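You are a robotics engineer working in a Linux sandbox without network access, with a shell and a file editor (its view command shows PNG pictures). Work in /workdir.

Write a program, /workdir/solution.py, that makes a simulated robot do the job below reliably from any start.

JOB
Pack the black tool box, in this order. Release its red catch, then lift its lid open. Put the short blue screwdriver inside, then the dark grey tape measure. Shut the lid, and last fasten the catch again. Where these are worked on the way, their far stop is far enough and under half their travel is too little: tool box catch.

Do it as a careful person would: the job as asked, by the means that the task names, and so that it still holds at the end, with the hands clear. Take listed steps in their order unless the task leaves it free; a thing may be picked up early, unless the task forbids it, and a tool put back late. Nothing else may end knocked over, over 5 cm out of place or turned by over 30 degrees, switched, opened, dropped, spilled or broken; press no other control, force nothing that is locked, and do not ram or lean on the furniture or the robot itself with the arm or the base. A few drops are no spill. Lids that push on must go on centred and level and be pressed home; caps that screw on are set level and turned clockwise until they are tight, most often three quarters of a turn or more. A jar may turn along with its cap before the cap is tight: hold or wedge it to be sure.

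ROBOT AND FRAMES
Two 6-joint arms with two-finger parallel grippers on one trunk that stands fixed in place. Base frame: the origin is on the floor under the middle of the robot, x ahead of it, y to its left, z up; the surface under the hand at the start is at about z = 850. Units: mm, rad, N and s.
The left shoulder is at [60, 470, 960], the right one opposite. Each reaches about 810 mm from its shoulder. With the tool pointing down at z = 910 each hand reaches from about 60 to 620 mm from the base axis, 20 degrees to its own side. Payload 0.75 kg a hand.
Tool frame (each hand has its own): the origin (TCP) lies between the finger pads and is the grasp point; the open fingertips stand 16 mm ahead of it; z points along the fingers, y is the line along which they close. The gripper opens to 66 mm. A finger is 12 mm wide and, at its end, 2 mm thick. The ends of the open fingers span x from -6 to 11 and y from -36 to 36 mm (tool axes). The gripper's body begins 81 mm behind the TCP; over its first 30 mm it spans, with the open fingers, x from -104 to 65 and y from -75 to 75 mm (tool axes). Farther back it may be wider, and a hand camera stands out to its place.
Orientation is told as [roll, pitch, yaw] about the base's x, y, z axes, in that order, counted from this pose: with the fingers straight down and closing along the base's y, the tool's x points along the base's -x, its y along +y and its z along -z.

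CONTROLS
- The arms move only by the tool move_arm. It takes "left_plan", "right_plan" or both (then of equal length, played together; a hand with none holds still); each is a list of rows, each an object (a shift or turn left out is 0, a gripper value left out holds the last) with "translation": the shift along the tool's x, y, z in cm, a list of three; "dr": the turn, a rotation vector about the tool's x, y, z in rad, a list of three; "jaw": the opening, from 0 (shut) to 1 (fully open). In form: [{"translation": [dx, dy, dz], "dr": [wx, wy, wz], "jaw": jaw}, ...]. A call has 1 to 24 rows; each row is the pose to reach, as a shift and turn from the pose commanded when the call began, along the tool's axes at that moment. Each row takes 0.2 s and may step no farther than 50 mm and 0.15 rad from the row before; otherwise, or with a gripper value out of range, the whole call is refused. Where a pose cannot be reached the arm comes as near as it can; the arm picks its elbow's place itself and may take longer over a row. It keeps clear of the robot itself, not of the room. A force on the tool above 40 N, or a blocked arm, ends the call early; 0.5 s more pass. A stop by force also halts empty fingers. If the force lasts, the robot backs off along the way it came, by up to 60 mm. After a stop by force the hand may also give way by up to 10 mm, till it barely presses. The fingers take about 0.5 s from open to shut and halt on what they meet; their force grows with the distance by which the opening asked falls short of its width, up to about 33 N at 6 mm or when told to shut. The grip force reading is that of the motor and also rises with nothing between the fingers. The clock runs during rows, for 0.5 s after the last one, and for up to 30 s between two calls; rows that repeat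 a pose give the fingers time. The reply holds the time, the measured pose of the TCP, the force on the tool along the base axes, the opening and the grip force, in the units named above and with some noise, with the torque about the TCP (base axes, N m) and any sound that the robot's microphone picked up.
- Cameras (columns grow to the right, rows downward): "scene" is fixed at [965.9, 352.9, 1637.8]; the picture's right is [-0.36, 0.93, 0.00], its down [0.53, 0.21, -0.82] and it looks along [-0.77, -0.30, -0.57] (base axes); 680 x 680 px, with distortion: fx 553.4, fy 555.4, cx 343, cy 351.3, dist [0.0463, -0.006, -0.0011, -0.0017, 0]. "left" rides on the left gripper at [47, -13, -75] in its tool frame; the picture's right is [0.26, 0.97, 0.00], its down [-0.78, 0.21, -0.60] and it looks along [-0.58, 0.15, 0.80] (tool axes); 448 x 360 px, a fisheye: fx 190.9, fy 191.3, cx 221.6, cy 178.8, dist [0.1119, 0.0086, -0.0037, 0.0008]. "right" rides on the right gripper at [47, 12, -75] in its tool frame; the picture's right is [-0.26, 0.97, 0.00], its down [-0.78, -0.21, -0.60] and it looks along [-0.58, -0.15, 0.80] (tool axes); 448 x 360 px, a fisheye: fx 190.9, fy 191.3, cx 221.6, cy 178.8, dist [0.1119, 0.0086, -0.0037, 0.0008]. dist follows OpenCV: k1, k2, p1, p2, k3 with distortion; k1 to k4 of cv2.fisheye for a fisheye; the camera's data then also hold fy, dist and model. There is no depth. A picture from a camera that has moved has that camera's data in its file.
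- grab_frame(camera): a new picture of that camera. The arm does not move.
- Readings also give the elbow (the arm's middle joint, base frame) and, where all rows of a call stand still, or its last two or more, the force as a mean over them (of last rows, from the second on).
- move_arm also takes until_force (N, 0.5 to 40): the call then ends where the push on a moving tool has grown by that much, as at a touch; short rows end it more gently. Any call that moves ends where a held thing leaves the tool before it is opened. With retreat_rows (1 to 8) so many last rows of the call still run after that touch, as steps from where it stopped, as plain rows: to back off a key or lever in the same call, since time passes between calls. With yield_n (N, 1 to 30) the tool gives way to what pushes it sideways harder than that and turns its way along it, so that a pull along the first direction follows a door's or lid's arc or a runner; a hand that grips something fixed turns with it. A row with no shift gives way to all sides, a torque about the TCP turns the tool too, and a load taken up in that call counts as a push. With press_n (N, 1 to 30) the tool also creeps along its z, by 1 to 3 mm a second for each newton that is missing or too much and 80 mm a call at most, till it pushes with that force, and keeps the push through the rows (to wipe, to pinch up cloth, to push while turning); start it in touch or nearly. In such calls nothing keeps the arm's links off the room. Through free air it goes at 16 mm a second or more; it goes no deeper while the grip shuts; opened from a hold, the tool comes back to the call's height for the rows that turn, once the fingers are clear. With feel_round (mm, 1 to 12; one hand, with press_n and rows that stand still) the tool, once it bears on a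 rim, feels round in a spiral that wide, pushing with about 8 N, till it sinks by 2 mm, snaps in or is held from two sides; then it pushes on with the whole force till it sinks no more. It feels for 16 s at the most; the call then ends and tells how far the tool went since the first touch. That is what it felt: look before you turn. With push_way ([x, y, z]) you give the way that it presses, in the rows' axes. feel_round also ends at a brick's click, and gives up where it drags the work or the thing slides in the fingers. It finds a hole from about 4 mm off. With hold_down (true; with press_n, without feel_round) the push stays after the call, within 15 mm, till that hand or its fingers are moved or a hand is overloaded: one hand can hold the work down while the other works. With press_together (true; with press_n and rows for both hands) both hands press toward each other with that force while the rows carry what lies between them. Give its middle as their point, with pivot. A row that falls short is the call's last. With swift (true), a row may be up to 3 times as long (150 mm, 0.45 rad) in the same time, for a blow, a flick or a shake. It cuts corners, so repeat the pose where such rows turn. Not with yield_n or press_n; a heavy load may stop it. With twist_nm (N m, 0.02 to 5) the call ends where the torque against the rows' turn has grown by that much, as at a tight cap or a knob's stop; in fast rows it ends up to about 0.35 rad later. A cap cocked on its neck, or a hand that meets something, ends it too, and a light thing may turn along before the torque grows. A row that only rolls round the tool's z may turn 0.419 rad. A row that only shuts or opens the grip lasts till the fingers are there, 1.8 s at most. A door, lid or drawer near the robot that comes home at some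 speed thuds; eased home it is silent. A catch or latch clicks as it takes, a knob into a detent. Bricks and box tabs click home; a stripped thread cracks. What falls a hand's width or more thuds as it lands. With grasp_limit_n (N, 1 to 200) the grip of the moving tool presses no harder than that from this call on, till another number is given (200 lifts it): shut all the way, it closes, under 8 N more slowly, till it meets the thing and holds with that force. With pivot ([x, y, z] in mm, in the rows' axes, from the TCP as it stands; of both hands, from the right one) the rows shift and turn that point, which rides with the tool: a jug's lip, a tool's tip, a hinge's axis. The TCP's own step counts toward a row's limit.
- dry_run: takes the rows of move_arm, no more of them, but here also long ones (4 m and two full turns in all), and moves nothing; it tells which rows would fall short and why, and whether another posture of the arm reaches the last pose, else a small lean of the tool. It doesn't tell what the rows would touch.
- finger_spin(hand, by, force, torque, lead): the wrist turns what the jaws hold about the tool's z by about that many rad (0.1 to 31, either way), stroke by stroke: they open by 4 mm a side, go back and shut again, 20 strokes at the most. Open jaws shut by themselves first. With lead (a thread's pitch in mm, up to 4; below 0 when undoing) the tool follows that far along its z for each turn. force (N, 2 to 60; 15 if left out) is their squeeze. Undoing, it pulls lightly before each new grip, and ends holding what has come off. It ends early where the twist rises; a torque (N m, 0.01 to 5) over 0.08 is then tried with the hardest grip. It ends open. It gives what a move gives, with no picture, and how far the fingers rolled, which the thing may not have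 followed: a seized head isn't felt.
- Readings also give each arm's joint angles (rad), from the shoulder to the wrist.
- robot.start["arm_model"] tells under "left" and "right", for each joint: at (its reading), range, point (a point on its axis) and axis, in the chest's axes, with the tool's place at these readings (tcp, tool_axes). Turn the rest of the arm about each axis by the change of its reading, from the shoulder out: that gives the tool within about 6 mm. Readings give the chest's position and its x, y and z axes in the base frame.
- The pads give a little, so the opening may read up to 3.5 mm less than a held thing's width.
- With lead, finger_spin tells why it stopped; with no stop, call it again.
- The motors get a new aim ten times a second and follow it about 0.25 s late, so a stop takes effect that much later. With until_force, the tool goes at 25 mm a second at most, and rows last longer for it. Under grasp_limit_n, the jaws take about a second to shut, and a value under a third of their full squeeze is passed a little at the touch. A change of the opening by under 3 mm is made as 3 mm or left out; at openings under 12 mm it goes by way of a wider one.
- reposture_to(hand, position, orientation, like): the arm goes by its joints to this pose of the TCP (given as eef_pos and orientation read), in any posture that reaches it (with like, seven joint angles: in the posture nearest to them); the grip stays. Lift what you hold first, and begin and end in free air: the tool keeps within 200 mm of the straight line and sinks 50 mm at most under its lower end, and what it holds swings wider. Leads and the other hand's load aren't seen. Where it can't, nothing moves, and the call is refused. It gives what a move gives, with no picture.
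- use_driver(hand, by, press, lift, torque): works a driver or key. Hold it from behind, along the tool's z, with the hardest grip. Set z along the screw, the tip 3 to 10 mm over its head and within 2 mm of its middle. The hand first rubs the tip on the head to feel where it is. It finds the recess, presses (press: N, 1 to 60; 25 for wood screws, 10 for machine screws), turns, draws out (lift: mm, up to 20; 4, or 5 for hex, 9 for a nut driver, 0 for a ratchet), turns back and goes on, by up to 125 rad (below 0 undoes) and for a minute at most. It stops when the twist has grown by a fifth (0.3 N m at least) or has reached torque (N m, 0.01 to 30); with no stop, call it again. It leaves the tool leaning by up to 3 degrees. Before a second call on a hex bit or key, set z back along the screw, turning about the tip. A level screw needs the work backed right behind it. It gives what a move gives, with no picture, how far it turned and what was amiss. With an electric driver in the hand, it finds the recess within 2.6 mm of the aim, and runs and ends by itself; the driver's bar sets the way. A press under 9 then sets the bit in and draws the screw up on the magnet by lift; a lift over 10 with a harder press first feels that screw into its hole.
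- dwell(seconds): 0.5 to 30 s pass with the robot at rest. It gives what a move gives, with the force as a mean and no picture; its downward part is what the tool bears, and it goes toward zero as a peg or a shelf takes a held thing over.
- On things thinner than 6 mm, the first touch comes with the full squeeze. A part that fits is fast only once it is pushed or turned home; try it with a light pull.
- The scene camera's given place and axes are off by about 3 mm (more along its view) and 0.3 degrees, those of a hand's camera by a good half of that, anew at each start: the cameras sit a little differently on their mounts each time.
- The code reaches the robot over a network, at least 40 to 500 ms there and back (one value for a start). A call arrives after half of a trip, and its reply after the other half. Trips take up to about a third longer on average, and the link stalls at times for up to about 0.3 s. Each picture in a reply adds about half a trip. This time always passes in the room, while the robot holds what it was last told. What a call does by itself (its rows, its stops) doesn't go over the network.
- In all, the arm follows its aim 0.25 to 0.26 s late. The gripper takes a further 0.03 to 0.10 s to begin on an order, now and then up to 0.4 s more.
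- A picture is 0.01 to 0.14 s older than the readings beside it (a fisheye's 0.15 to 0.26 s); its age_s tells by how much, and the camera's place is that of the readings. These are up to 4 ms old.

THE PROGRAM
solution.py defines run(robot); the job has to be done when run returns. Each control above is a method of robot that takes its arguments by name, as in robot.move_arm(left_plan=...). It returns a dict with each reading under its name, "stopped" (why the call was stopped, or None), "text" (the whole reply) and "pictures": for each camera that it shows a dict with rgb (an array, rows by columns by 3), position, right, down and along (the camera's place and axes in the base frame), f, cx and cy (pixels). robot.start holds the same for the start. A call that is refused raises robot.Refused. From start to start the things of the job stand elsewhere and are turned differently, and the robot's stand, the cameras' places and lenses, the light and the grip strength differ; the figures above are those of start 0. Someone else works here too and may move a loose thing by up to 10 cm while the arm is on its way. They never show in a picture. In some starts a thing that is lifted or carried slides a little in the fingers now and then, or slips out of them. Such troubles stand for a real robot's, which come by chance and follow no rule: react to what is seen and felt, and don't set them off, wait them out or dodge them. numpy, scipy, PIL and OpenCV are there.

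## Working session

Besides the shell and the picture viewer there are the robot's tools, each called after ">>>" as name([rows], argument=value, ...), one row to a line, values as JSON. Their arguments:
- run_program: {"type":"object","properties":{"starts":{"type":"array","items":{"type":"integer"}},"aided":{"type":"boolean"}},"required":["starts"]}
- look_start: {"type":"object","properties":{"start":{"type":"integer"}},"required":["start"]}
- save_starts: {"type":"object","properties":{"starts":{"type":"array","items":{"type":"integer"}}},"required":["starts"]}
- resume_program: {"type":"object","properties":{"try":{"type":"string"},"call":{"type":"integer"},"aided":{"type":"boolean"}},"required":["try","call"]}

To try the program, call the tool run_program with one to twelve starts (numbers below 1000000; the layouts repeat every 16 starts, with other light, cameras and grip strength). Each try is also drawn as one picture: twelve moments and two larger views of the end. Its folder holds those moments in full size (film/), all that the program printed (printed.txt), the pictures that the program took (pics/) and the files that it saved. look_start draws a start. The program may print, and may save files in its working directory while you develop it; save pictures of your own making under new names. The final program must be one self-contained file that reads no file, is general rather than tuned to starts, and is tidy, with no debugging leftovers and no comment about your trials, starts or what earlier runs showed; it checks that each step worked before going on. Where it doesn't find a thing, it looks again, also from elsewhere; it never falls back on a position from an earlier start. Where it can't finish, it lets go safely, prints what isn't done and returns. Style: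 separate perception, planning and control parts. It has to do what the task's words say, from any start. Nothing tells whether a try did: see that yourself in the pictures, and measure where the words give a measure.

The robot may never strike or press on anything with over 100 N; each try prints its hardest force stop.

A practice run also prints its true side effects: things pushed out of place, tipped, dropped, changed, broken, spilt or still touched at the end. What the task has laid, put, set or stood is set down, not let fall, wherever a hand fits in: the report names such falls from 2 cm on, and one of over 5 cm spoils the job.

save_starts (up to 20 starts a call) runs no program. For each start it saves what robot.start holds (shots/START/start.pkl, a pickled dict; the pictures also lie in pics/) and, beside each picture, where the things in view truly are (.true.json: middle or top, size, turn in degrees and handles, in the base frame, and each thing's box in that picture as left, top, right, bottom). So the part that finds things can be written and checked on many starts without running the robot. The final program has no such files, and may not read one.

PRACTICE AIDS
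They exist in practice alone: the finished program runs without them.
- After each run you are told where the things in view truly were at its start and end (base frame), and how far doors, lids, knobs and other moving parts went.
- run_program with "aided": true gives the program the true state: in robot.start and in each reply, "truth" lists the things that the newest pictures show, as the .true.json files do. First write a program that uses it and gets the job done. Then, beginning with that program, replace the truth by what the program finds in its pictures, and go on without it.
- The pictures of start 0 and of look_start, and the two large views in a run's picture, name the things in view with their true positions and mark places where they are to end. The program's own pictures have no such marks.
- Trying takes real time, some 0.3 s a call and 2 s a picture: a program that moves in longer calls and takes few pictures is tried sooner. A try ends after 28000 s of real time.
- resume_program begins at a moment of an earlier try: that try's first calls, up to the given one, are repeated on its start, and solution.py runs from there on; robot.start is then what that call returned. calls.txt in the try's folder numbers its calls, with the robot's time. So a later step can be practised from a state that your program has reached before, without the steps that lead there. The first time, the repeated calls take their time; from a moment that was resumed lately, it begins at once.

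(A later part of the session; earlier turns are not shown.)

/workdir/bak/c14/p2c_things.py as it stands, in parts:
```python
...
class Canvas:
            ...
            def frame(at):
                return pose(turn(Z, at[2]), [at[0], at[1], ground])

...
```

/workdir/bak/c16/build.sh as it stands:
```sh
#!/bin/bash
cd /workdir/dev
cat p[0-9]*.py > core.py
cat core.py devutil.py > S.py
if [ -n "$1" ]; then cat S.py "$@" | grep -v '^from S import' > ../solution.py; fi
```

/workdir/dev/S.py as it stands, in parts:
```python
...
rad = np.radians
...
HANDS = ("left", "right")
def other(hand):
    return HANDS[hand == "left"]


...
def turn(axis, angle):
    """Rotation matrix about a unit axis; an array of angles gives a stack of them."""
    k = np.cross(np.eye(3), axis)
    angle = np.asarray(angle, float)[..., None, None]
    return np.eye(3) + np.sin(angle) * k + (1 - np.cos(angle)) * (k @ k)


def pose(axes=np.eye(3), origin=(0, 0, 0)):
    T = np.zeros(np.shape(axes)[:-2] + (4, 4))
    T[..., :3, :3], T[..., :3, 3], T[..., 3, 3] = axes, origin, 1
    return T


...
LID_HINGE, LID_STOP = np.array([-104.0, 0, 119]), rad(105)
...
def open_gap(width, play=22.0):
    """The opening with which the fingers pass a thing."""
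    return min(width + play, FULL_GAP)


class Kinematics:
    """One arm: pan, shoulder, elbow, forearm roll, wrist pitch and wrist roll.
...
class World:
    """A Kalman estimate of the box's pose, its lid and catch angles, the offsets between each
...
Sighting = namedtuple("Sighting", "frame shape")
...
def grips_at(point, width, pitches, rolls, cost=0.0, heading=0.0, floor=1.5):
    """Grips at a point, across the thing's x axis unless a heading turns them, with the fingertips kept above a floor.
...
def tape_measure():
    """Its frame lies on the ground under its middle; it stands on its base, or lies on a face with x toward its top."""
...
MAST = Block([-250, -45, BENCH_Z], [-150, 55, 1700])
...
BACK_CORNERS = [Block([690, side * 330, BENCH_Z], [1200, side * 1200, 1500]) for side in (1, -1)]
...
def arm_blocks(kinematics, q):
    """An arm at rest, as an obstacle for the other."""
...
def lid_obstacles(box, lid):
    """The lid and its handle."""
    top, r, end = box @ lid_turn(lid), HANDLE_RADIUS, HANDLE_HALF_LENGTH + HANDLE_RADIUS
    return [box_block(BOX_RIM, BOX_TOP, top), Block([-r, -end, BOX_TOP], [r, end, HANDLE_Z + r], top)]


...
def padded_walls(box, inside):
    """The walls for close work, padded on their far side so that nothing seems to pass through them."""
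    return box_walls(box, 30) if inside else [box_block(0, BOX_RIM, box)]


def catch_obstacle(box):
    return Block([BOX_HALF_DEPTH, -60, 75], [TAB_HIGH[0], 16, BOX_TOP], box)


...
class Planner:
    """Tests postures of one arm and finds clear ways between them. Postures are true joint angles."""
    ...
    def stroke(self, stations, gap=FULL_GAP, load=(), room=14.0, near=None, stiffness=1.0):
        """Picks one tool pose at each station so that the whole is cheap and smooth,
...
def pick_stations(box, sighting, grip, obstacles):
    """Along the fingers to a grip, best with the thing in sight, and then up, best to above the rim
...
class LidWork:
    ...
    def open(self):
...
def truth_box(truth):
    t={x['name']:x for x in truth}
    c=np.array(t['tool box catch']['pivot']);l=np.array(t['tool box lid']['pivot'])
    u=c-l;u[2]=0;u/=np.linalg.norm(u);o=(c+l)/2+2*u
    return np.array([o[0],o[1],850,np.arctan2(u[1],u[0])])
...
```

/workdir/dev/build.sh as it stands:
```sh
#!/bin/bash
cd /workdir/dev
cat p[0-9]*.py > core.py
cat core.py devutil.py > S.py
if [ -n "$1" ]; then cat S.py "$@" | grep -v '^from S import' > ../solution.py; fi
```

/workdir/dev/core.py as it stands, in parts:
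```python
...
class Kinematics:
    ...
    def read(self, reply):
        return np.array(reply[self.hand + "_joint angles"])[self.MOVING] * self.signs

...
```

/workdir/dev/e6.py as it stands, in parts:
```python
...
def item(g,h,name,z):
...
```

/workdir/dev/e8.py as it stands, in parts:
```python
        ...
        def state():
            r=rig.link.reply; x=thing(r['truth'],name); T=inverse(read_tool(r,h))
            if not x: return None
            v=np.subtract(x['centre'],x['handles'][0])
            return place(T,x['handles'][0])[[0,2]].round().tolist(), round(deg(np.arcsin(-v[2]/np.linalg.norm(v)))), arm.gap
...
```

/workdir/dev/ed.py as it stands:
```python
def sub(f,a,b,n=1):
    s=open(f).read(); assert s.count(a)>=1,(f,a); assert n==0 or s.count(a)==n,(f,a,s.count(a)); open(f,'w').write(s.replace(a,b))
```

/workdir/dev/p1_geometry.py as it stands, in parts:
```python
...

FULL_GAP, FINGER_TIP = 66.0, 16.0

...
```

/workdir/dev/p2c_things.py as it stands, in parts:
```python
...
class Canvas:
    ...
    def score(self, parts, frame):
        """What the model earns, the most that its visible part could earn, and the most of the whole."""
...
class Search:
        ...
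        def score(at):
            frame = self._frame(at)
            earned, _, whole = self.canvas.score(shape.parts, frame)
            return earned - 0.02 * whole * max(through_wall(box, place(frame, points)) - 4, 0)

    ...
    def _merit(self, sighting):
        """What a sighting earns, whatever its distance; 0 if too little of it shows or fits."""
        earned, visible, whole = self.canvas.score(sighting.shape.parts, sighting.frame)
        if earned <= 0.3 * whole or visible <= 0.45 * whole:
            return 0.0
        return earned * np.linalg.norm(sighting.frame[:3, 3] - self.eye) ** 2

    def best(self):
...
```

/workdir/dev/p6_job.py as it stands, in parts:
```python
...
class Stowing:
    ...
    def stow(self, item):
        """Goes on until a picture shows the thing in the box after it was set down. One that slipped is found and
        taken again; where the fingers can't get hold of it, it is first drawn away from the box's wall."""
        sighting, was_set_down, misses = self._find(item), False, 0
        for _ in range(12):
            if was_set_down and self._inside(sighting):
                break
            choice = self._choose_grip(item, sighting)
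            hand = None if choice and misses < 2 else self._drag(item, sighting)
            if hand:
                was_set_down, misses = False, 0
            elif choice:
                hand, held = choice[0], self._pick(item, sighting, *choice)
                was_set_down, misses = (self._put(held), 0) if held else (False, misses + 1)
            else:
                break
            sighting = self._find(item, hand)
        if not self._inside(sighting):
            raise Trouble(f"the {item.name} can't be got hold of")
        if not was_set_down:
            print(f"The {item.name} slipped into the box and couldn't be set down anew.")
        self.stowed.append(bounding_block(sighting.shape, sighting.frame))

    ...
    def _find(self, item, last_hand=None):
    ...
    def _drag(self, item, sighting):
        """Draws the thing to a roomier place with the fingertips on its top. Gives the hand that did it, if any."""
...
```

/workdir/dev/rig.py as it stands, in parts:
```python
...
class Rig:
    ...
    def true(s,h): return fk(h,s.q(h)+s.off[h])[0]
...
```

```bash
cd /workdir/dev; mkdir -p ../bak/c17; cp p[0-9]*.py ../bak/c17/; python - <<'E'
from ed import sub
sub('p2c_things.py','''        """What a sighting earns, whatever its distance; 0 if too little of it shows or fits."""
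        earned, visible, whole = self.canvas.score(sighting.shape.parts, sighting.frame)
        if earned <= 0.3 * whole or visible <= 0.45 * whole:
            return 0.0
        return earned * np.linalg.norm(sighting.frame[:3, 3] - self.eye) ** 2
''','''        """What a sighting earns, whatever its distance; 0 if too little of it shows or fits, or no arm reaches it."""
        earned, visible, whole = self.canvas.score(sighting.shape.parts, sighting.frame)
        spot = sighting.frame[:3, 3]
        reach = min(np.linalg.norm((spot - arm.shoulder)[:2]) for arm in self.world.kinematics.values())
        if earned <= 0.3 * whole or visible <= 0.45 * whole or reach > BENCH_REACH:
            return 0.0
        return earned * np.linalg.norm(spot - self.eye) ** 2
''')
sub('p1_geometry.py','FULL_GAP, FINGER_TIP = 66.0, 16.0','FULL_GAP, FINGER_TIP, BENCH_REACH = 66.0, 16.0, 650.0')
sub('p6_job.py','''        sighting, was_set_down, misses = self._find(item), False, 0
''','''        sighting, was_set_down, misses, drags = self._find(item), False, 0, 0
''')
sub('p6_job.py','''            hand = None if choice and misses < 2 else self._drag(item, sighting)
            if hand:
                was_set_down, misses = False, 0
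''','''            hand = None if (choice and misses < 2) or drags == 3 else self._drag(item, sighting)
            if hand:
                was_set_down, misses, drags = False, 0, drags + 1
''')
E
./build.sh; sed -n 1,60p devutil.py; cat ds.py | head -40
```

```text
import pickle, time, glob, json, sys
np.set_printoptions(suppress=True,linewidth=200)
deg=np.degrees
def truth_box(truth):
    t={x['name']:x for x in truth}
    c=np.array(t['tool box catch']['pivot']);l=np.array(t['tool box lid']['pivot'])
    u=c-l;u[2]=0;u/=np.linalg.norm(u);o=(c+l)/2+2*u
    return np.array([o[0],o[1],850,np.arctan2(u[1],u[0])])
def thing(truth,n):
    for x in truth or []:
        if x['name']==n: return x
    return {}
def read_tool(r,h): return pose(Rotation.from_euler('xyz',r[h+'_orientation']).as_matrix()@np.diag([-1.,1,-1]), r[h+'_eef_pos'])
def gam(v,s=1):
    im=(255*(v.rgb/255.)**0.7).astype(np.uint8)
    return im if s==1 else cv2.resize(im,None,fx=s,fy=s,interpolation=cv2.INTER_CUBIC)
def drawfit(w,v,state=None,s=1):
    state=w.state if state is None else state
    im=gam(v,s); m,p,n,(o,wt)=w._measure(v,state,4,True)
    hit=(wt*np.exp(-.5*o**2)).max(1) if len(p) else []
    for a,h in zip(p,hit): cv2.circle(im,tuple(np.round((a+.5)*s-.5).astype(int)),1,(0,255,0) if h>.15 else (255,0,0),-1)
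    return im
def sheet(ims,n,name='/workdir/tmp/a.png'):
    H=max(i.shape[0] for i in ims);W=max(i.shape[1] for i in ims)
    ims=[np.pad(i,((0,H-i.shape[0]),(0,W-i.shape[1]),(0,0))) for i in ims]
    while len(ims)%n: ims.append(np.zeros_like(ims[0]))
    cv2.imwrite(name,np.vstack([np.hstack(ims[i:i+n]) for i in range(0,len(ims),n)])[...,::-1])

LOG={'views':[],'calls':[]}
def note(*a):
    with open('notes.txt','a') as f: print(*a,file=f)
def tnow(reply,name):
    return thing(reply.get('truth'),name).get('now')
def instrument():
    call0=Link.call
    def call(self,name,**kw):
        r=call0(self,name,**kw)
        h='left' if 'left_plan' in kw else 'right'
        LOG['calls'].append((name,kw,{k:v for k,v in r.items() if k!='pictures'}))
        self.n=getattr(self,'n',0)+1
        snd=[l for l in r['text'].split('\n') if 'sound' in l.lower() or 'heard' in l.lower() or 'microph' in l.lower()]
        note(f"  c{self.n} {name} {h[0]} rows{len(kw.get(h+'_plan',[]))} t{r['clock']:.0f} pos{np.round(r[h+'_eef_pos']).tolist()} F{np.round(r[h+'_ft_force']).tolist()} gap{r[h+'_finger_gap']} g{r[h+'_grip_force']} stop={r['stopped']}",'OOR' if 'out of reach' in r['text'] else '',snd or '',tnow(r,'tool box catch'),tnow(r,'tool box lid'))
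        return r
    Link.call=call
    pic0=Link.picture
    def picture(self,c):
        self.n=getattr(self,'n',0)+1
        r=self.robot.grab_frame(camera=c); self.truth=r.get('truth')
        LOG['truth']=self.truth
        return r['pictures'][c]
    Link.picture=picture
    init0=View.__init__
    def init(self,name,picture,screens=(),tool=None,q=None,gap=None,load=()):
        init0(self,name,picture,screens,tool,q,gap,load)
        w=LOG.get('world')
        LOG['views'].append(dict(args=(name,picture,tool,q,gap,load),screens=[(b.frame,b.half) for b in screens],truth=LOG.get('truth'),state=None if w is None else w.state.copy(),spread=None if w is None else w.spread.copy()))
        note(f"  view {len(LOG['views'])-1} {name}")
    View.__init__=init
    winit=World.__init__
    def wi(self,k):
from S import *
# compact story of the stowing in a run
d=sys.argv[1]; L=pickle.load(open(f'/workdir/runs/{d}/log.pkl','rb')); calls=iter(L['calls']); item=None; r=None; on=False; n=0
lo,hi=(int(sys.argv[2]),int(sys.argv[3])) if len(sys.argv)>2 else (0,9999)
def where():
    t=r['truth']; x=thing(t,item)
    if not x: return '?'
    try: b=truth_box(t); LOG['b']=b
    except Exception: b=LOG['b']
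    B=pose(turn(Z,b[3]),b[:3]); p=place(inverse(B),x.get('handles',[x['centre']])[0])
    return f"{p.round().astype(int).tolist()} yaw{(x['yaw']-deg(b[3])+180)%360-180:.0f} tilt{x['tilt']} box{b[:2].round().astype(int).tolist()}"
for l in open(f'/workdir/runs/{d}/notes.txt'):
    l=l.rstrip()
    if l.startswith('  c'):
        r=next(calls)[2]; n=int(l.split()[0][1:])
        if on and r['stopped'] and lo<=n<=hi: print('    STOP',n,r['stopped'][:75])
    if l.startswith('> stow'): item='stubby screwdriver' if 'screw' in l else 'tape measure'; on=True
    if not on or not lo<=n<=hi: continue
    if l.startswith('> FORCED'): print(n,'DROP')
    elif l.startswith('  grip'): print(n,' ',l.strip()[:75],where())
    elif l.startswith(('> _drag','> RESULT','> _release')): print(n,' ',l[2:24],where(),'gap',r['left_finger_gap'],r['right_finger_gap'])
```

```bash
cd /workdir/dev; cat > g1.py <<'E'
from S import *
import sys
from multiprocessing import Pool
def job(s):
    st=pickle.load(open(f'/workdir/shots/{s}/start.pkl','rb'))
    truth=json.load(open(glob.glob(f'/workdir/shots/{s}/pics/*scene.true.json')[0]))['things']
    K={h:Kinematics(h,st) for h in HANDS}; w=World(K); w.state[:4]=truth_box(truth); w.state[4]=LID_STOP
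    box=w.box(); item=tape_measure(); shape=item.shapes[0]
    extra=grips_at(59*Z,32.0,(0,-15,15,-30,30,-45,45),(0,-12,12,-24,24),6)
    res=[0,0,0]
    for x in (-30,0,30):
      for y in (-100,0,100):
        for yaw in (0,45,90,135):
            fr=box@pose(turn(Z,rad(yaw)),[x,y,3]); sg=Sighting(fr,shape)
            def ok(grips):
                for h in ('right','left'):
                    P=Planner(K[h],w); park=rad([0,-17,83,0,114,0])
                    obs=padded_walls(box,True)+lid_obstacles(box,LID_STOP)+[catch_obstacle(box),MAST,*BACK_CORNERS,*arm_blocks(K[other(h)],park)]
                    for g in grips:
                        if np.isfinite(P.stroke(pick_stations(box,sg,g,obs),open_gap(g.width)).cost): return True
                return False
            a=ok(shape.grips); b=a or ok(extra)
            res[0]+=1;res[1]+=a;res[2]+=b
    return s,res
with Pool(8) as p:
    for r in p.imap(job,[0,12,13,1,2,11,6,9]): print(r)
E
time python g1.py
```

```text
(0, [36, 24, 26])
(12, [36, 36, 36])
(13, [36, 36, 36])
(1, [36, 36, 36])
(2, [36, 36, 36])
(11, [36, 34, 34])
(6, [36, 36, 36])
(9, [36, 36, 36])
real	0m17.328s
user	0m28.470s
sys	0m0.120s
```

```bash
cd /workdir/dev; ./build.sh; cp core.py ../solution.py; awk 'length>120' ../solution.py | wc -l; python -m pyflakes ../solution.py 2>&1 | head; python -c "
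import ast;ast.parse(open('/workdir/solution.py').read());print('ok')"; grep -n "open(\|pickle\|truth\|note(" ../solution.py | head
```

```text
0
python3.13: No module named pyflakes
ok
1597:    def open(self):
1950:        lid.open()
```

>>> run_program(starts=[3008,3009,3010,3011,3012,3013,3014,3015,3016,3017,3018,3019])

```text
start 3008: the program ran to its end; ended at 278 s after 123 calls; force stops 0; side effects: none; picture: runs/028_start3008/film.png
truly, at the start (base frame, mm): tool box catch middle [455.0, -68.0, 961.0], turned to 0.0 degrees (shut 0.0, open 70.0); tool box lid middle [346.0, -89.0, 996.0], turned to -0.0 degrees (shut 0.0, open 105.0); stubby screwdriver middle [274.0, 339.0, 866.0], turned 138.0 degrees; tool box middle [342.0, -90.0, 912.0], turned -165.0 degrees; tape measure middle [317.0, -409.0, 883.0], turned -82.0 degrees; press ram middle [720.0, 500.0, 1074.0], slid to -0.0 (shut 0.0, open 42.0); press lever middle [741.0, 440.0, 1227.0], turned to -0.0 degrees (shut 0.0, open 95.0)
truly, at the end (base frame, mm): tool box catch middle [454.0, -68.0, 961.0], turned to 0.0 degrees (shut 0.0, open 70.0); tool box lid middle [345.0, -88.0, 996.0], turned to -0.0 degrees (shut 0.0, open 105.0); tool box middle [341.0, -89.0, 912.0], turned -165.0 degrees
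truly, parts that move: tool box catch turns from 0 (shut) to 70 (open) degrees: 0 at the start, 0 to 70 on the way, 0 at the end; tool box lid turns from 0 (shut) to 105 (open) degrees: -0 at the start, -0 to 105 on the way, -0 at the end; press ram slides from 0 (shut) to 42 (open) mm: -0 at the start, -0 to -0 on the way, -0 at the end; press lever turns from 0 (shut) to 95 (open) degrees: -0 at the start, -0 to -0 on the way, -0 at the end; bronze bush of cover one slides from 0 (shut) to 14 (open) mm: 0 at the start, 0 to 0 on the way, 0 at the end; right bench drawer slides from 0 (shut) to 380 (open) mm: 0 at the start, 0 to 0 on the way, 0 at the end; parts scale tare button slides from 0 (shut) to 2 (open) mm: -0 at the start, -0 to -0 on the way, -0 at the end; heater switch turns from 0 (shut) to 90 (open) degrees: 0 at the start, 0 to 0 on the way, 0 at the end
The tool box is packed and fastened.

start 3009: the program ran to its end; ended at 275 s after 121 calls; force stops 0; side effects: none; picture: runs/028_start3009/film.png
truly, at the start (base frame, mm): tool box catch middle [221.0, -52.0, 961.0], turned to 0.0 degrees (shut 0.0, open 70.0); tool box lid middle [332.0, -52.0, 996.0], turned to -0.0 degrees (shut 0.0, open 105.0); stubby screwdriver middle [260.0, 259.0, 866.0], turned -156.0 degrees; tool box middle [336.0, -52.0, 912.0], turned 4.0 degrees; tape measure middle [320.0, -331.0, 883.0], turned 33.0 degrees; press ram middle [720.0, 500.0, 1074.0], slid to -0.0 (shut 0.0, open 42.0); bronze bush of cover one middle [570.0, 256.0, 884.0], slid to 0.0 (shut 0.0, open 14.0); press lever middle [741.0, 441.0, 1227.0], turned to -0.0 degrees (shut 0.0, open 95.0)
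truly, at the end (base frame, mm): tool box catch middle [221.0, -56.0, 961.0], turned to 0.0 degrees (shut 0.0, open 70.0); tool box lid middle [332.0, -56.0, 996.0], turned to -0.0 degrees (shut 0.0, open 105.0); tool box middle [336.0, -55.0, 912.0], turned 5.0 degrees; press ram middle [720.0, 500.0, 1074.0], slid to -0.0 (shut 0.0, open 42.0); press lever middle [741.0, 441.0, 1227.0], turned to -0.0 degrees (shut 0.0, open 95.0)
truly, parts that move: tool box catch turns from 0 (shut) to 70 (open) degrees: 0 at the start, 0 to 70 on the way, 0 at the end; tool box lid turns from 0 (shut) to 105 (open) degrees: -0 at the start, -0 to 105 on the way, -0 at the end; press ram slides from 0 (shut) to 42 (open) mm: -0 at the start, -0 to -0 on the way, -0 at the end; bronze bush of cover one slides from 0 (shut) to 14 (open) mm: 0 at the start, 0 to 0 on the way, 0 at the end; press lever turns from 0 (shut) to 95 (open) degrees: -0 at the start, -0 to -0 on the way, -0 at the end; right bench drawer slides from 0 (shut) to 380 (open) mm: 0 at the start, 0 to 0 on the way, 0 at the end; left bench drawer slides from 0 (shut) to 380 (open) mm: 0 at the start, 0 to 0 on the way, 0 at the end; parts scale tare button slides from 0 (shut) to 2 (open) mm: -0 at the start, -0 to -0 on the way, -0 at the end
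The tool box is packed and fastened.

start 3010: the program ran to its end; ended at 303 s after 116 calls; force stops 0; side effects: none; picture: runs/028_start3010/film.png
truly, at the start (base frame, mm): tool box catch middle [314.0, -25.0, 961.0], turned to 0.0 degrees (shut 0.0, open 70.0); tool box lid middle [422.0, -52.0, 996.0], turned to -0.0 degrees (shut 0.0, open 105.0); stubby screwdriver middle [461.0, 382.0, 866.0], turned -55.0 degrees; tool box middle [426.0, -53.0, 912.0], turned -9.0 degrees; tape measure middle [328.0, -389.0, 883.0], turned 99.0 degrees
truly, at the end (base frame, mm): tool box catch middle [316.0, -30.0, 961.0], turned to 0.0 degrees (shut 0.0, open 70.0); tool box lid middle [424.0, -55.0, 996.0], turned to -0.0 degrees (shut 0.0, open 105.0); tool box middle [428.0, -56.0, 912.0], turned -8.0 degrees
truly, parts that move: tool box catch turns from 0 (shut) to 70 (open) degrees: 0 at the start, 0 to 70 on the way, 0 at the end; tool box lid turns from 0 (shut) to 105 (open) degrees: -0 at the start, -0 to 105 on the way, -0 at the end; right bench drawer slides from 0 (shut) to 380 (open) mm: 0 at the start, 0 to 0 on the way, 0 at the end; bronze bush of cover two slides from 0 (shut) to 14 (open) mm: 0 at the start, 0 to 0 on the way, 0 at the end; left bench drawer slides from 0 (shut) to 380 (open) mm: 0 at the start, 0 to 0 on the way, 0 at the end; press ram slides from 0 (shut) to 42 (open) mm: -0 at the start, -0 to -0 on the way, -0 at the end; press lever turns from 0 (shut) to 95 (open) degrees: -0 at the start, -0 to -0 on the way, -0 at the end; heater switch turns from 0 (shut) to 90 (open) degrees: 0 at the start, 0 to 0 on the way, 0 at the end
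The tool box is packed and fastened.

start 3011: the program ran to its end; ended at 270 s after 114 calls; force stops 0; side effects: none; picture: runs/028_start3011/film.png
truly, at the start (base frame, mm): tool box catch middle [258.0, 22.0, 961.0], turned to 0.0 degrees (shut 0.0, open 70.0); tool box lid middle [368.0, 6.0, 996.0], turned to -0.0 degrees (shut 0.0, open 105.0); stubby screwdriver middle [368.0, 417.0, 866.0], turned 153.0 degrees; tool box middle [372.0, 6.0, 912.0], turned -4.0 degrees; tape measure middle [406.0, -397.0, 883.0], turned 77.0 degrees
truly, at the end (base frame, mm): tool box catch middle [262.0, 17.0, 961.0], turned to 0.0 degrees (shut 0.0, open 70.0); tool box lid middle [372.0, 2.0, 996.0], turned to -0.0 degrees (shut 0.0, open 105.0); tool box middle [376.0, 2.0, 912.0], turned -3.0 degrees
truly, parts that move: tool box catch turns from 0 (shut) to 70 (open) degrees: 0 at the start, 0 to 70 on the way, 0 at the end; tool box lid turns from 0 (shut) to 105 (open) degrees: -0 at the start, -0 to 105 on the way, -0 at the end; bronze bush of cover one slides from 0 (shut) to 14 (open) mm: 0 at the start, 0 to 0 on the way, 0 at the end; left bench drawer slides from 0 (shut) to 380 (open) mm: 0 at the start, 0 to 0 on the way, 0 at the end; press lever turns from 0 (shut) to 95 (open) degrees: -0 at the start, -0 to -0 on the way, -0 at the end; press ram slides from 0 (shut) to 42 (open) mm: -0 at the start, -0 to -0 on the way, -0 at the end; right bench drawer slides from 0 (shut) to 380 (open) mm: 0 at the start, 0 to 0 on the way, 0 at the end; heater switch turns from 0 (shut) to 90 (open) degrees: 0 at the start, 0 to 0 on the way, 0 at the end
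The tool box is packed and fastened.

start 3012: the program ran to its end; ended at 286 s after 116 calls; force stops 0; side effects: none; picture: runs/028_start3012/film.png
truly, at the start (base frame, mm): tool box catch middle [189.0, -41.0, 961.0], turned to 0.0 degrees (shut 0.0, open 70.0); tool box lid middle [300.0, -50.0, 996.0], turned to -0.0 degrees (shut 0.0, open 105.0); stubby screwdriver middle [363.0, 256.0, 866.0], turned -100.0 degrees; tool box middle [304.0, -50.0, 912.0], turned 0.0 degrees; tape measure middle [330.0, -351.0, 883.0], turned 109.0 degrees; grease tin middle [510.0, -100.0, 869.0], turned -90.0 degrees; bronze bush of cover one middle [500.0, 270.0, 884.0], slid to 0.0 (shut 0.0, open 14.0); press ram middle [720.0, 450.0, 1074.0], slid to -0.0 (shut 0.0, open 42.0); bearing cover middle [500.0, 270.0, 865.0], turned -90.0 degrees; press lever middle [741.0, 390.0, 1227.0], turned to -0.0 degrees (shut 0.0, open 95.0)
truly, at the end (base frame, mm): tool box catch middle [188.0, -51.0, 961.0], turned to 0.0 degrees (shut 0.0, open 70.0); tool box lid middle [298.0, -58.0, 996.0], turned to -0.0 degrees (shut 0.0, open 105.0); tool box middle [303.0, -57.0, 912.0], turned 1.0 degrees; bronze bush of cover one middle [500.0, 270.0, 884.0], slid to 0.0 (shut 0.0, open 14.0); bearing cover middle [500.0, 270.0, 865.0], turned -90.0 degrees; press ram middle [720.0, 450.0, 1074.0], slid to -0.0 (shut 0.0, open 42.0)
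truly, parts that move: tool box catch turns from 0 (shut) to 70 (open) degrees: 0 at the start, 0 to 70 on the way, 0 at the end; tool box lid turns from 0 (shut) to 105 (open) degrees: -0 at the start, -0 to 105 on the way, -0 at the end; bronze bush of cover one slides from 0 (shut) to 14 (open) mm: 0 at the start, 0 to 0 on the way, 0 at the end; press ram slides from 0 (shut) to 42 (open) mm: -0 at the start, -0 to -0 on the way, -0 at the end; press lever turns from 0 (shut) to 95 (open) degrees: -0 at the start, -0 to -0 on the way, -0 at the end; left bench drawer slides from 0 (shut) to 380 (open) mm: 0 at the start, 0 to 0 on the way, 0 at the end; bronze bush of cover two slides from 0 (shut) to 14 (open) mm: 0 at the start, 0 to 0 on the way, 0 at the end; right bench drawer slides from 0 (shut) to 380 (open) mm: 0 at the start, 0 to 0 on the way, 0 at the end
The tool box is packed and fastened.

start 3013: the program ran to its end; ended at 265 s after 121 calls; force stops 0; side effects: none; picture: runs/028_start3013/film.png
truly, at the start (base frame, mm): tool box catch middle [250.0, -44.0, 961.0], turned to 0.0 degrees (shut 0.0, open 70.0); tool box lid middle [361.0, -55.0, 996.0], turned to -0.0 degrees (shut 0.0, open 105.0); stubby screwdriver middle [348.0, 251.0, 866.0], turned 80.0 degrees; tool box middle [365.0, -55.0, 912.0], turned -1.0 degrees; tape measure middle [324.0, -483.0, 883.0], turned -117.0 degrees; press ram middle [720.0, 450.0, 1074.0], slid to -0.0 (shut 0.0, open 42.0); press lever middle [741.0, 390.0, 1227.0], turned to -0.0 degrees (shut 0.0, open 95.0)
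truly, at the end (base frame, mm): tool box catch middle [244.0, -50.0, 961.0], turned to 0.0 degrees (shut 0.0, open 70.0); tool box lid middle [354.0, -61.0, 996.0], turned to -0.0 degrees (shut 0.0, open 105.0); tool box middle [359.0, -61.0, 912.0], turned -1.0 degrees; press ram middle [720.0, 450.0, 1074.0], slid to -0.0 (shut 0.0, open 42.0)
truly, parts that move: tool box catch turns from 0 (shut) to 70 (open) degrees: 0 at the start, 0 to 70 on the way, 0 at the end; tool box lid turns from 0 (shut) to 105 (open) degrees: -0 at the start, -0 to 105 on the way, -0 at the end; press ram slides from 0 (shut) to 42 (open) mm: -0 at the start, -0 to -0 on the way, -0 at the end; press lever turns from 0 (shut) to 95 (open) degrees: -0 at the start, -0 to -0 on the way, -0 at the end; bronze bush of cover one slides from 0 (shut) to 14 (open) mm: 0 at the start, 0 to 0 on the way, 0 at the end; bronze bush of cover two slides from 0 (shut) to 14 (open) mm: 0 at the start, 0 to 0 on the way, 0 at the end; heater switch turns from 0 (shut) to 90 (open) degrees: 0 at the start, 0 to 0 on the way, 0 at the end; left bench drawer slides from 0 (shut) to 380 (open) mm: 0 at the start, 0 to 0 on the way, 0 at the end
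The tool box is packed and fastened.

start 3014: the program ran to its end; ended at 262 s after 116 calls; force stops 0; side effects: none; picture: runs/028_start3014/film.png
truly, at the start (base frame, mm): tool box catch middle [309.0, -25.0, 961.0], turned to 0.0 degrees (shut 0.0, open 70.0); tool box lid middle [420.0, -34.0, 996.0], turned to -0.0 degrees (shut 0.0, open 105.0); stubby screwdriver middle [428.0, 357.0, 866.0], turned 111.0 degrees; tool box middle [424.0, -34.0, 912.0], turned 0.0 degrees; tape measure middle [458.0, -289.0, 883.0], turned -124.0 degrees
truly, at the end (base frame, mm): tool box catch middle [310.0, -32.0, 961.0], turned to 0.0 degrees (shut 0.0, open 70.0); tool box lid middle [420.0, -39.0, 996.0], turned to -0.0 degrees (shut 0.0, open 105.0); tool box middle [425.0, -39.0, 912.0], turned 1.0 degrees
truly, parts that move: tool box catch turns from 0 (shut) to 70 (open) degrees: 0 at the start, 0 to 70 on the way, 0 at the end; tool box lid turns from 0 (shut) to 105 (open) degrees: -0 at the start, -0 to 105 on the way, -0 at the end; bronze bush of cover one slides from 0 (shut) to 14 (open) mm: 0 at the start, 0 to 0 on the way, 0 at the end; bronze bush of cover two slides from 0 (shut) to 14 (open) mm: 0 at the start, 0 to 0 on the way, 0 at the end; heater switch turns from 0 (shut) to 90 (open) degrees: 0 at the start, 0 to 0 on the way, 0 at the end; right bench drawer slides from 0 (shut) to 380 (open) mm: 0 at the start, 0 to 0 on the way, 0 at the end; left bench drawer slides from 0 (shut) to 380 (open) mm: 0 at the start, 0 to 0 on the way, 0 at the end; parts scale tare button slides from 0 (shut) to 2 (open) mm: -0 at the start, -0 to -0 on the way, -0 at the end
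The tool box is packed and fastened.

start 3015: the program ran to its end; ended at 263 s after 111 calls; force stops 0; side effects: none; picture: runs/028_start3015/film.png
truly, at the start (base frame, mm): tool box catch middle [255.0, -137.0, 961.0], turned to 0.0 degrees (shut 0.0, open 70.0); tool box lid middle [365.0, -120.0, 996.0], turned to -0.0 degrees (shut 0.0, open 105.0); stubby screwdriver middle [332.0, 176.0, 866.0], turned 155.0 degrees; tool box middle [369.0, -119.0, 912.0], turned 13.0 degrees; tape measure middle [437.0, -412.0, 883.0], turned -103.0 degrees; press ram middle [720.0, 500.0, 1074.0], slid to -0.0 (shut 0.0, open 42.0); press lever middle [741.0, 441.0, 1227.0], turned to -0.0 degrees (shut 0.0, open 95.0)
truly, at the end (base frame, mm): tool box catch middle [255.0, -148.0, 961.0], turned to 0.0 degrees (shut 0.0, open 70.0); tool box lid middle [364.0, -130.0, 996.0], turned to -0.0 degrees (shut 0.0, open 105.0); stubby screwdriver middle [348.0, -17.0, 869.0], turned 117.0 degrees; tool box middle [368.0, -129.0, 912.0], turned 14.0 degrees; tape measure middle [396.0, -213.0, 886.0], turned -75.0 degrees; press ram middle [720.0, 500.0, 1074.0], slid to -0.0 (shut 0.0, open 42.0); press lever middle [741.0, 441.0, 1227.0], turned to -0.0 degrees (shut 0.0, open 95.0)
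truly, parts that move: tool box catch turns from 0 (shut) to 70 (open) degrees: 0 at the start, 0 to 70 on the way, 0 at the end; tool box lid turns from 0 (shut) to 105 (open) degrees: -0 at the start, -0 to 105 on the way, -0 at the end; press ram slides from 0 (shut) to 42 (open) mm: -0 at the start, -0 to -0 on the way, -0 at the end; press lever turns from 0 (shut) to 95 (open) degrees: -0 at the start, -0 to -0 on the way, -0 at the end; bronze bush of cover one slides from 0 (shut) to 14 (open) mm: 0 at the start, 0 to 0 on the way, 0 at the end; right bench drawer slides from 0 (shut) to 380 (open) mm: 0 at the start, 0 to 0 on the way, 0 at the end; parts scale tare button slides from 0 (shut) to 2 (open) mm: -0 at the start, -0 to -0 on the way, -0 at the end; left bench drawer slides from 0 (shut) to 380 (open) mm: 0 at the start, 0 to 0 on the way, 0 at the end
The tool box is packed and fastened.

start 3016: the program ran to its end; ended at 279 s after 114 calls; force stops 0; side effects: none; picture: runs/028_start3016/film.png
truly, at the start (base frame, mm): tool box catch middle [272.0, 30.0, 961.0], turned to 0.0 degrees (shut 0.0, open 70.0); tool box lid middle [382.0, 14.0, 996.0], turned to -0.0 degrees (shut 0.0, open 105.0); stubby screwdriver middle [394.0, 333.0, 866.0], turned -31.0 degrees; tool box middle [386.0, 14.0, 912.0], turned -4.0 degrees; tape measure middle [280.0, -238.0, 883.0], turned 179.0 degrees
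truly, at the end (base frame, mm): tool box catch middle [273.0, 29.0, 961.0], turned to 0.0 degrees (shut 0.0, open 70.0); tool box lid middle [383.0, 12.0, 996.0], turned to -0.0 degrees (shut 0.0, open 105.0); tool box middle [387.0, 12.0, 912.0], turned -4.0 degrees; bronze bush of cover one middle [570.0, 363.0, 884.0], slid to 0.0 (shut 0.0, open 14.0); bearing cover middle [570.0, 363.0, 865.0], turned -90.0 degrees; press lever middle [741.0, 441.0, 1227.0], turned to -0.0 degrees (shut 0.0, open 95.0)
truly, parts that move: tool box catch turns from 0 (shut) to 70 (open) degrees: 0 at the start, 0 to 70 on the way, 0 at the end; tool box lid turns from 0 (shut) to 105 (open) degrees: -0 at the start, -0 to 105 on the way, -0 at the end; bronze bush of cover one slides from 0 (shut) to 14 (open) mm: 0 at the start, 0 to 0 on the way, 0 at the end; press ram slides from 0 (shut) to 42 (open) mm: -0 at the start, -0 to -0 on the way, -0 at the end; press lever turns from 0 (shut) to 95 (open) degrees: -0 at the start, -0 to -0 on the way, -0 at the end; bronze bush of cover two slides from 0 (shut) to 14 (open) mm: 0 at the start, 0 to 0 on the way, 0 at the end; heater switch turns from 0 (shut) to 90 (open) degrees: 0 at the start, 0 to 0 on the way, 0 at the end; left bench drawer slides from 0 (shut) to 380 (open) mm: 0 at the start, 0 to 0 on the way, 0 at the end
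The tool box is packed and fastened.

start 3017: the program ran to its end; ended at 283 s after 126 calls; force stops 0; side effects: none; picture: runs/028_start3017/film.png
truly, at the start (base frame, mm): tool box catch middle [317.0, 31.0, 961.0], turned to 0.0 degrees (shut 0.0, open 70.0); tool box lid middle [427.0, 13.0, 996.0], turned to -0.0 degrees (shut 0.0, open 105.0); stubby screwdriver middle [454.0, 289.0, 866.0], turned 57.0 degrees; tool box middle [431.0, 13.0, 912.0], turned -5.0 degrees; tape measure middle [435.0, -296.0, 883.0], turned 152.0 degrees
truly, at the end (base frame, mm): tool box catch middle [319.0, 28.0, 961.0], turned to 0.0 degrees (shut 0.0, open 70.0); tool box lid middle [428.0, 11.0, 996.0], turned to -0.0 degrees (shut 0.0, open 105.0); tool box middle [432.0, 10.0, 912.0], turned -4.0 degrees
truly, parts that move: tool box catch turns from 0 (shut) to 70 (open) degrees: 0 at the start, 0 to 70 on the way, 0 at the end; tool box lid turns from 0 (shut) to 105 (open) degrees: -0 at the start, -0 to 105 on the way, -0 at the end; bronze bush of cover one slides from 0 (shut) to 14 (open) mm: 0 at the start, 0 to 0 on the way, 0 at the end; bronze bush of cover two slides from 0 (shut) to 14 (open) mm: 0 at the start, 0 to 0 on the way, 0 at the end; press lever turns from 0 (shut) to 95 (open) degrees: -0 at the start, -0 to -0 on the way, -0 at the end; left bench drawer slides from 0 (shut) to 380 (open) mm: 0 at the start, 0 to 0 on the way, 0 at the end; press ram slides from 0 (shut) to 42 (open) mm: -0 at the start, -0 to -0 on the way, -0 at the end; heater switch turns from 0 (shut) to 90 (open) degrees: 0 at the start, 0 to 0 on the way, 0 at the end
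The tool box is packed and fastened.

start 3018: the program ran to its end; ended at 268 s after 116 calls; force stops 0; side effects: none; picture: runs/028_start3018/film.png
truly, at the start (base frame, mm): tool box catch middle [200.0, 59.0, 961.0], turned to 0.0 degrees (shut 0.0, open 70.0); tool box lid middle [311.0, 50.0, 996.0], turned to -0.0 degrees (shut 0.0, open 105.0); stubby screwdriver middle [326.0, 305.0, 866.0], turned -32.0 degrees; tool box middle [315.0, 50.0, 912.0], turned 0.0 degrees; tape measure middle [396.0, -291.0, 883.0], turned 147.0 degrees; ball bearing middle [511.0, 120.0, 859.0], turned -90.0 degrees; grease tin middle [521.0, 0.0, 869.0], turned -90.0 degrees; ball bearing middle [541.0, 230.0, 859.0], turned -90.0 degrees
truly, at the end (base frame, mm): tool box catch middle [200.0, 54.0, 961.0], turned to 0.0 degrees (shut 0.0, open 70.0); tool box lid middle [311.0, 46.0, 996.0], turned to -0.0 degrees (shut 0.0, open 105.0); tool box middle [315.0, 47.0, 912.0], turned 1.0 degrees; bronze bush of cover one middle [511.0, 370.0, 884.0], slid to 0.0 (shut 0.0, open 14.0); bearing cover middle [511.0, 370.0, 865.0], turned -90.0 degrees; bronze bush of cover two middle [631.0, 380.0, 884.0], slid to 0.0 (shut 0.0, open 14.0)
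truly, parts that move: tool box catch turns from 0 (shut) to 70 (open) degrees: 0 at the start, 0 to 70 on the way, 0 at the end; tool box lid turns from 0 (shut) to 105 (open) degrees: -0 at the start, -0 to 105 on the way, -0 at the end; bronze bush of cover one slides from 0 (shut) to 14 (open) mm: 0 at the start, 0 to 0 on the way, 0 at the end; press ram slides from 0 (shut) to 42 (open) mm: -0 at the start, -0 to -0 on the way, -0 at the end; press lever turns from 0 (shut) to 95 (open) degrees: -0 at the start, -0 to -0 on the way, -0 at the end; bronze bush of cover two slides from 0 (shut) to 14 (open) mm: 0 at the start, 0 to 0 on the way, 0 at the end; right bench drawer slides from 0 (shut) to 380 (open) mm: 0 at the start, 0 to 0 on the way, 0 at the end; left bench drawer slides from 0 (shut) to 380 (open) mm: 0 at the start, 0 to 0 on the way, 0 at the end
The tool box is packed and fastened.

start 3019: the program ran to its end; ended at 269 s after 115 calls; force stops 0; side effects: none; picture: runs/028_start3019/film.png
truly, at the start (base frame, mm): tool box catch middle [373.0, -41.0, 961.0], turned to 0.0 degrees (shut 0.0, open 70.0); tool box lid middle [484.0, -50.0, 996.0], turned to -0.0 degrees (shut 0.0, open 105.0); stubby screwdriver middle [459.0, 262.0, 866.0], turned -23.0 degrees; tool box middle [488.0, -50.0, 912.0], turned 0.0 degrees; tape measure middle [536.0, -304.0, 883.0], turned -4.0 degrees
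truly, at the end (base frame, mm): tool box catch middle [376.0, -46.0, 961.0], turned to 0.0 degrees (shut 0.0, open 70.0); tool box lid middle [487.0, -53.0, 996.0], turned to -0.0 degrees (shut 0.0, open 105.0); tool box middle [491.0, -53.0, 912.0], turned 1.0 degrees
truly, parts that move: tool box catch turns from 0 (shut) to 70 (open) degrees: 0 at the start, 0 to 70 on the way, 0 at the end; tool box lid turns from 0 (shut) to 105 (open) degrees: -0 at the start, -0 to 105 on the way, -0 at the end; right bench drawer slides from 0 (shut) to 380 (open) mm: 0 at the start, 0 to 0 on the way, 0 at the end; bronze bush of cover one slides from 0 (shut) to 14 (open) mm: 0 at the start, 0 to 0 on the way, 0 at the end; left bench drawer slides from 0 (shut) to 380 (open) mm: 0 at the start, 0 to 0 on the way, 0 at the end; bronze bush of cover two slides from 0 (shut) to 14 (open) mm: 0 at the start, 0 to 0 on the way, 0 at the end; heater switch turns from 0 (shut) to 90 (open) degrees: 0 at the start, 0 to 0 on the way, 0 at the end; parts scale tare button slides from 0 (shut) to 2 (open) mm: -0 at the start, -0 to -0 on the way, -0 at the end
The tool box is packed and fastened.
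```

```bash
cd /workdir/dev; python ver.py '028_*'; cat ../runs/028_*/printed.txt | sort | uniq -c
```

```text
     12 The tool box is packed and fastened.
```

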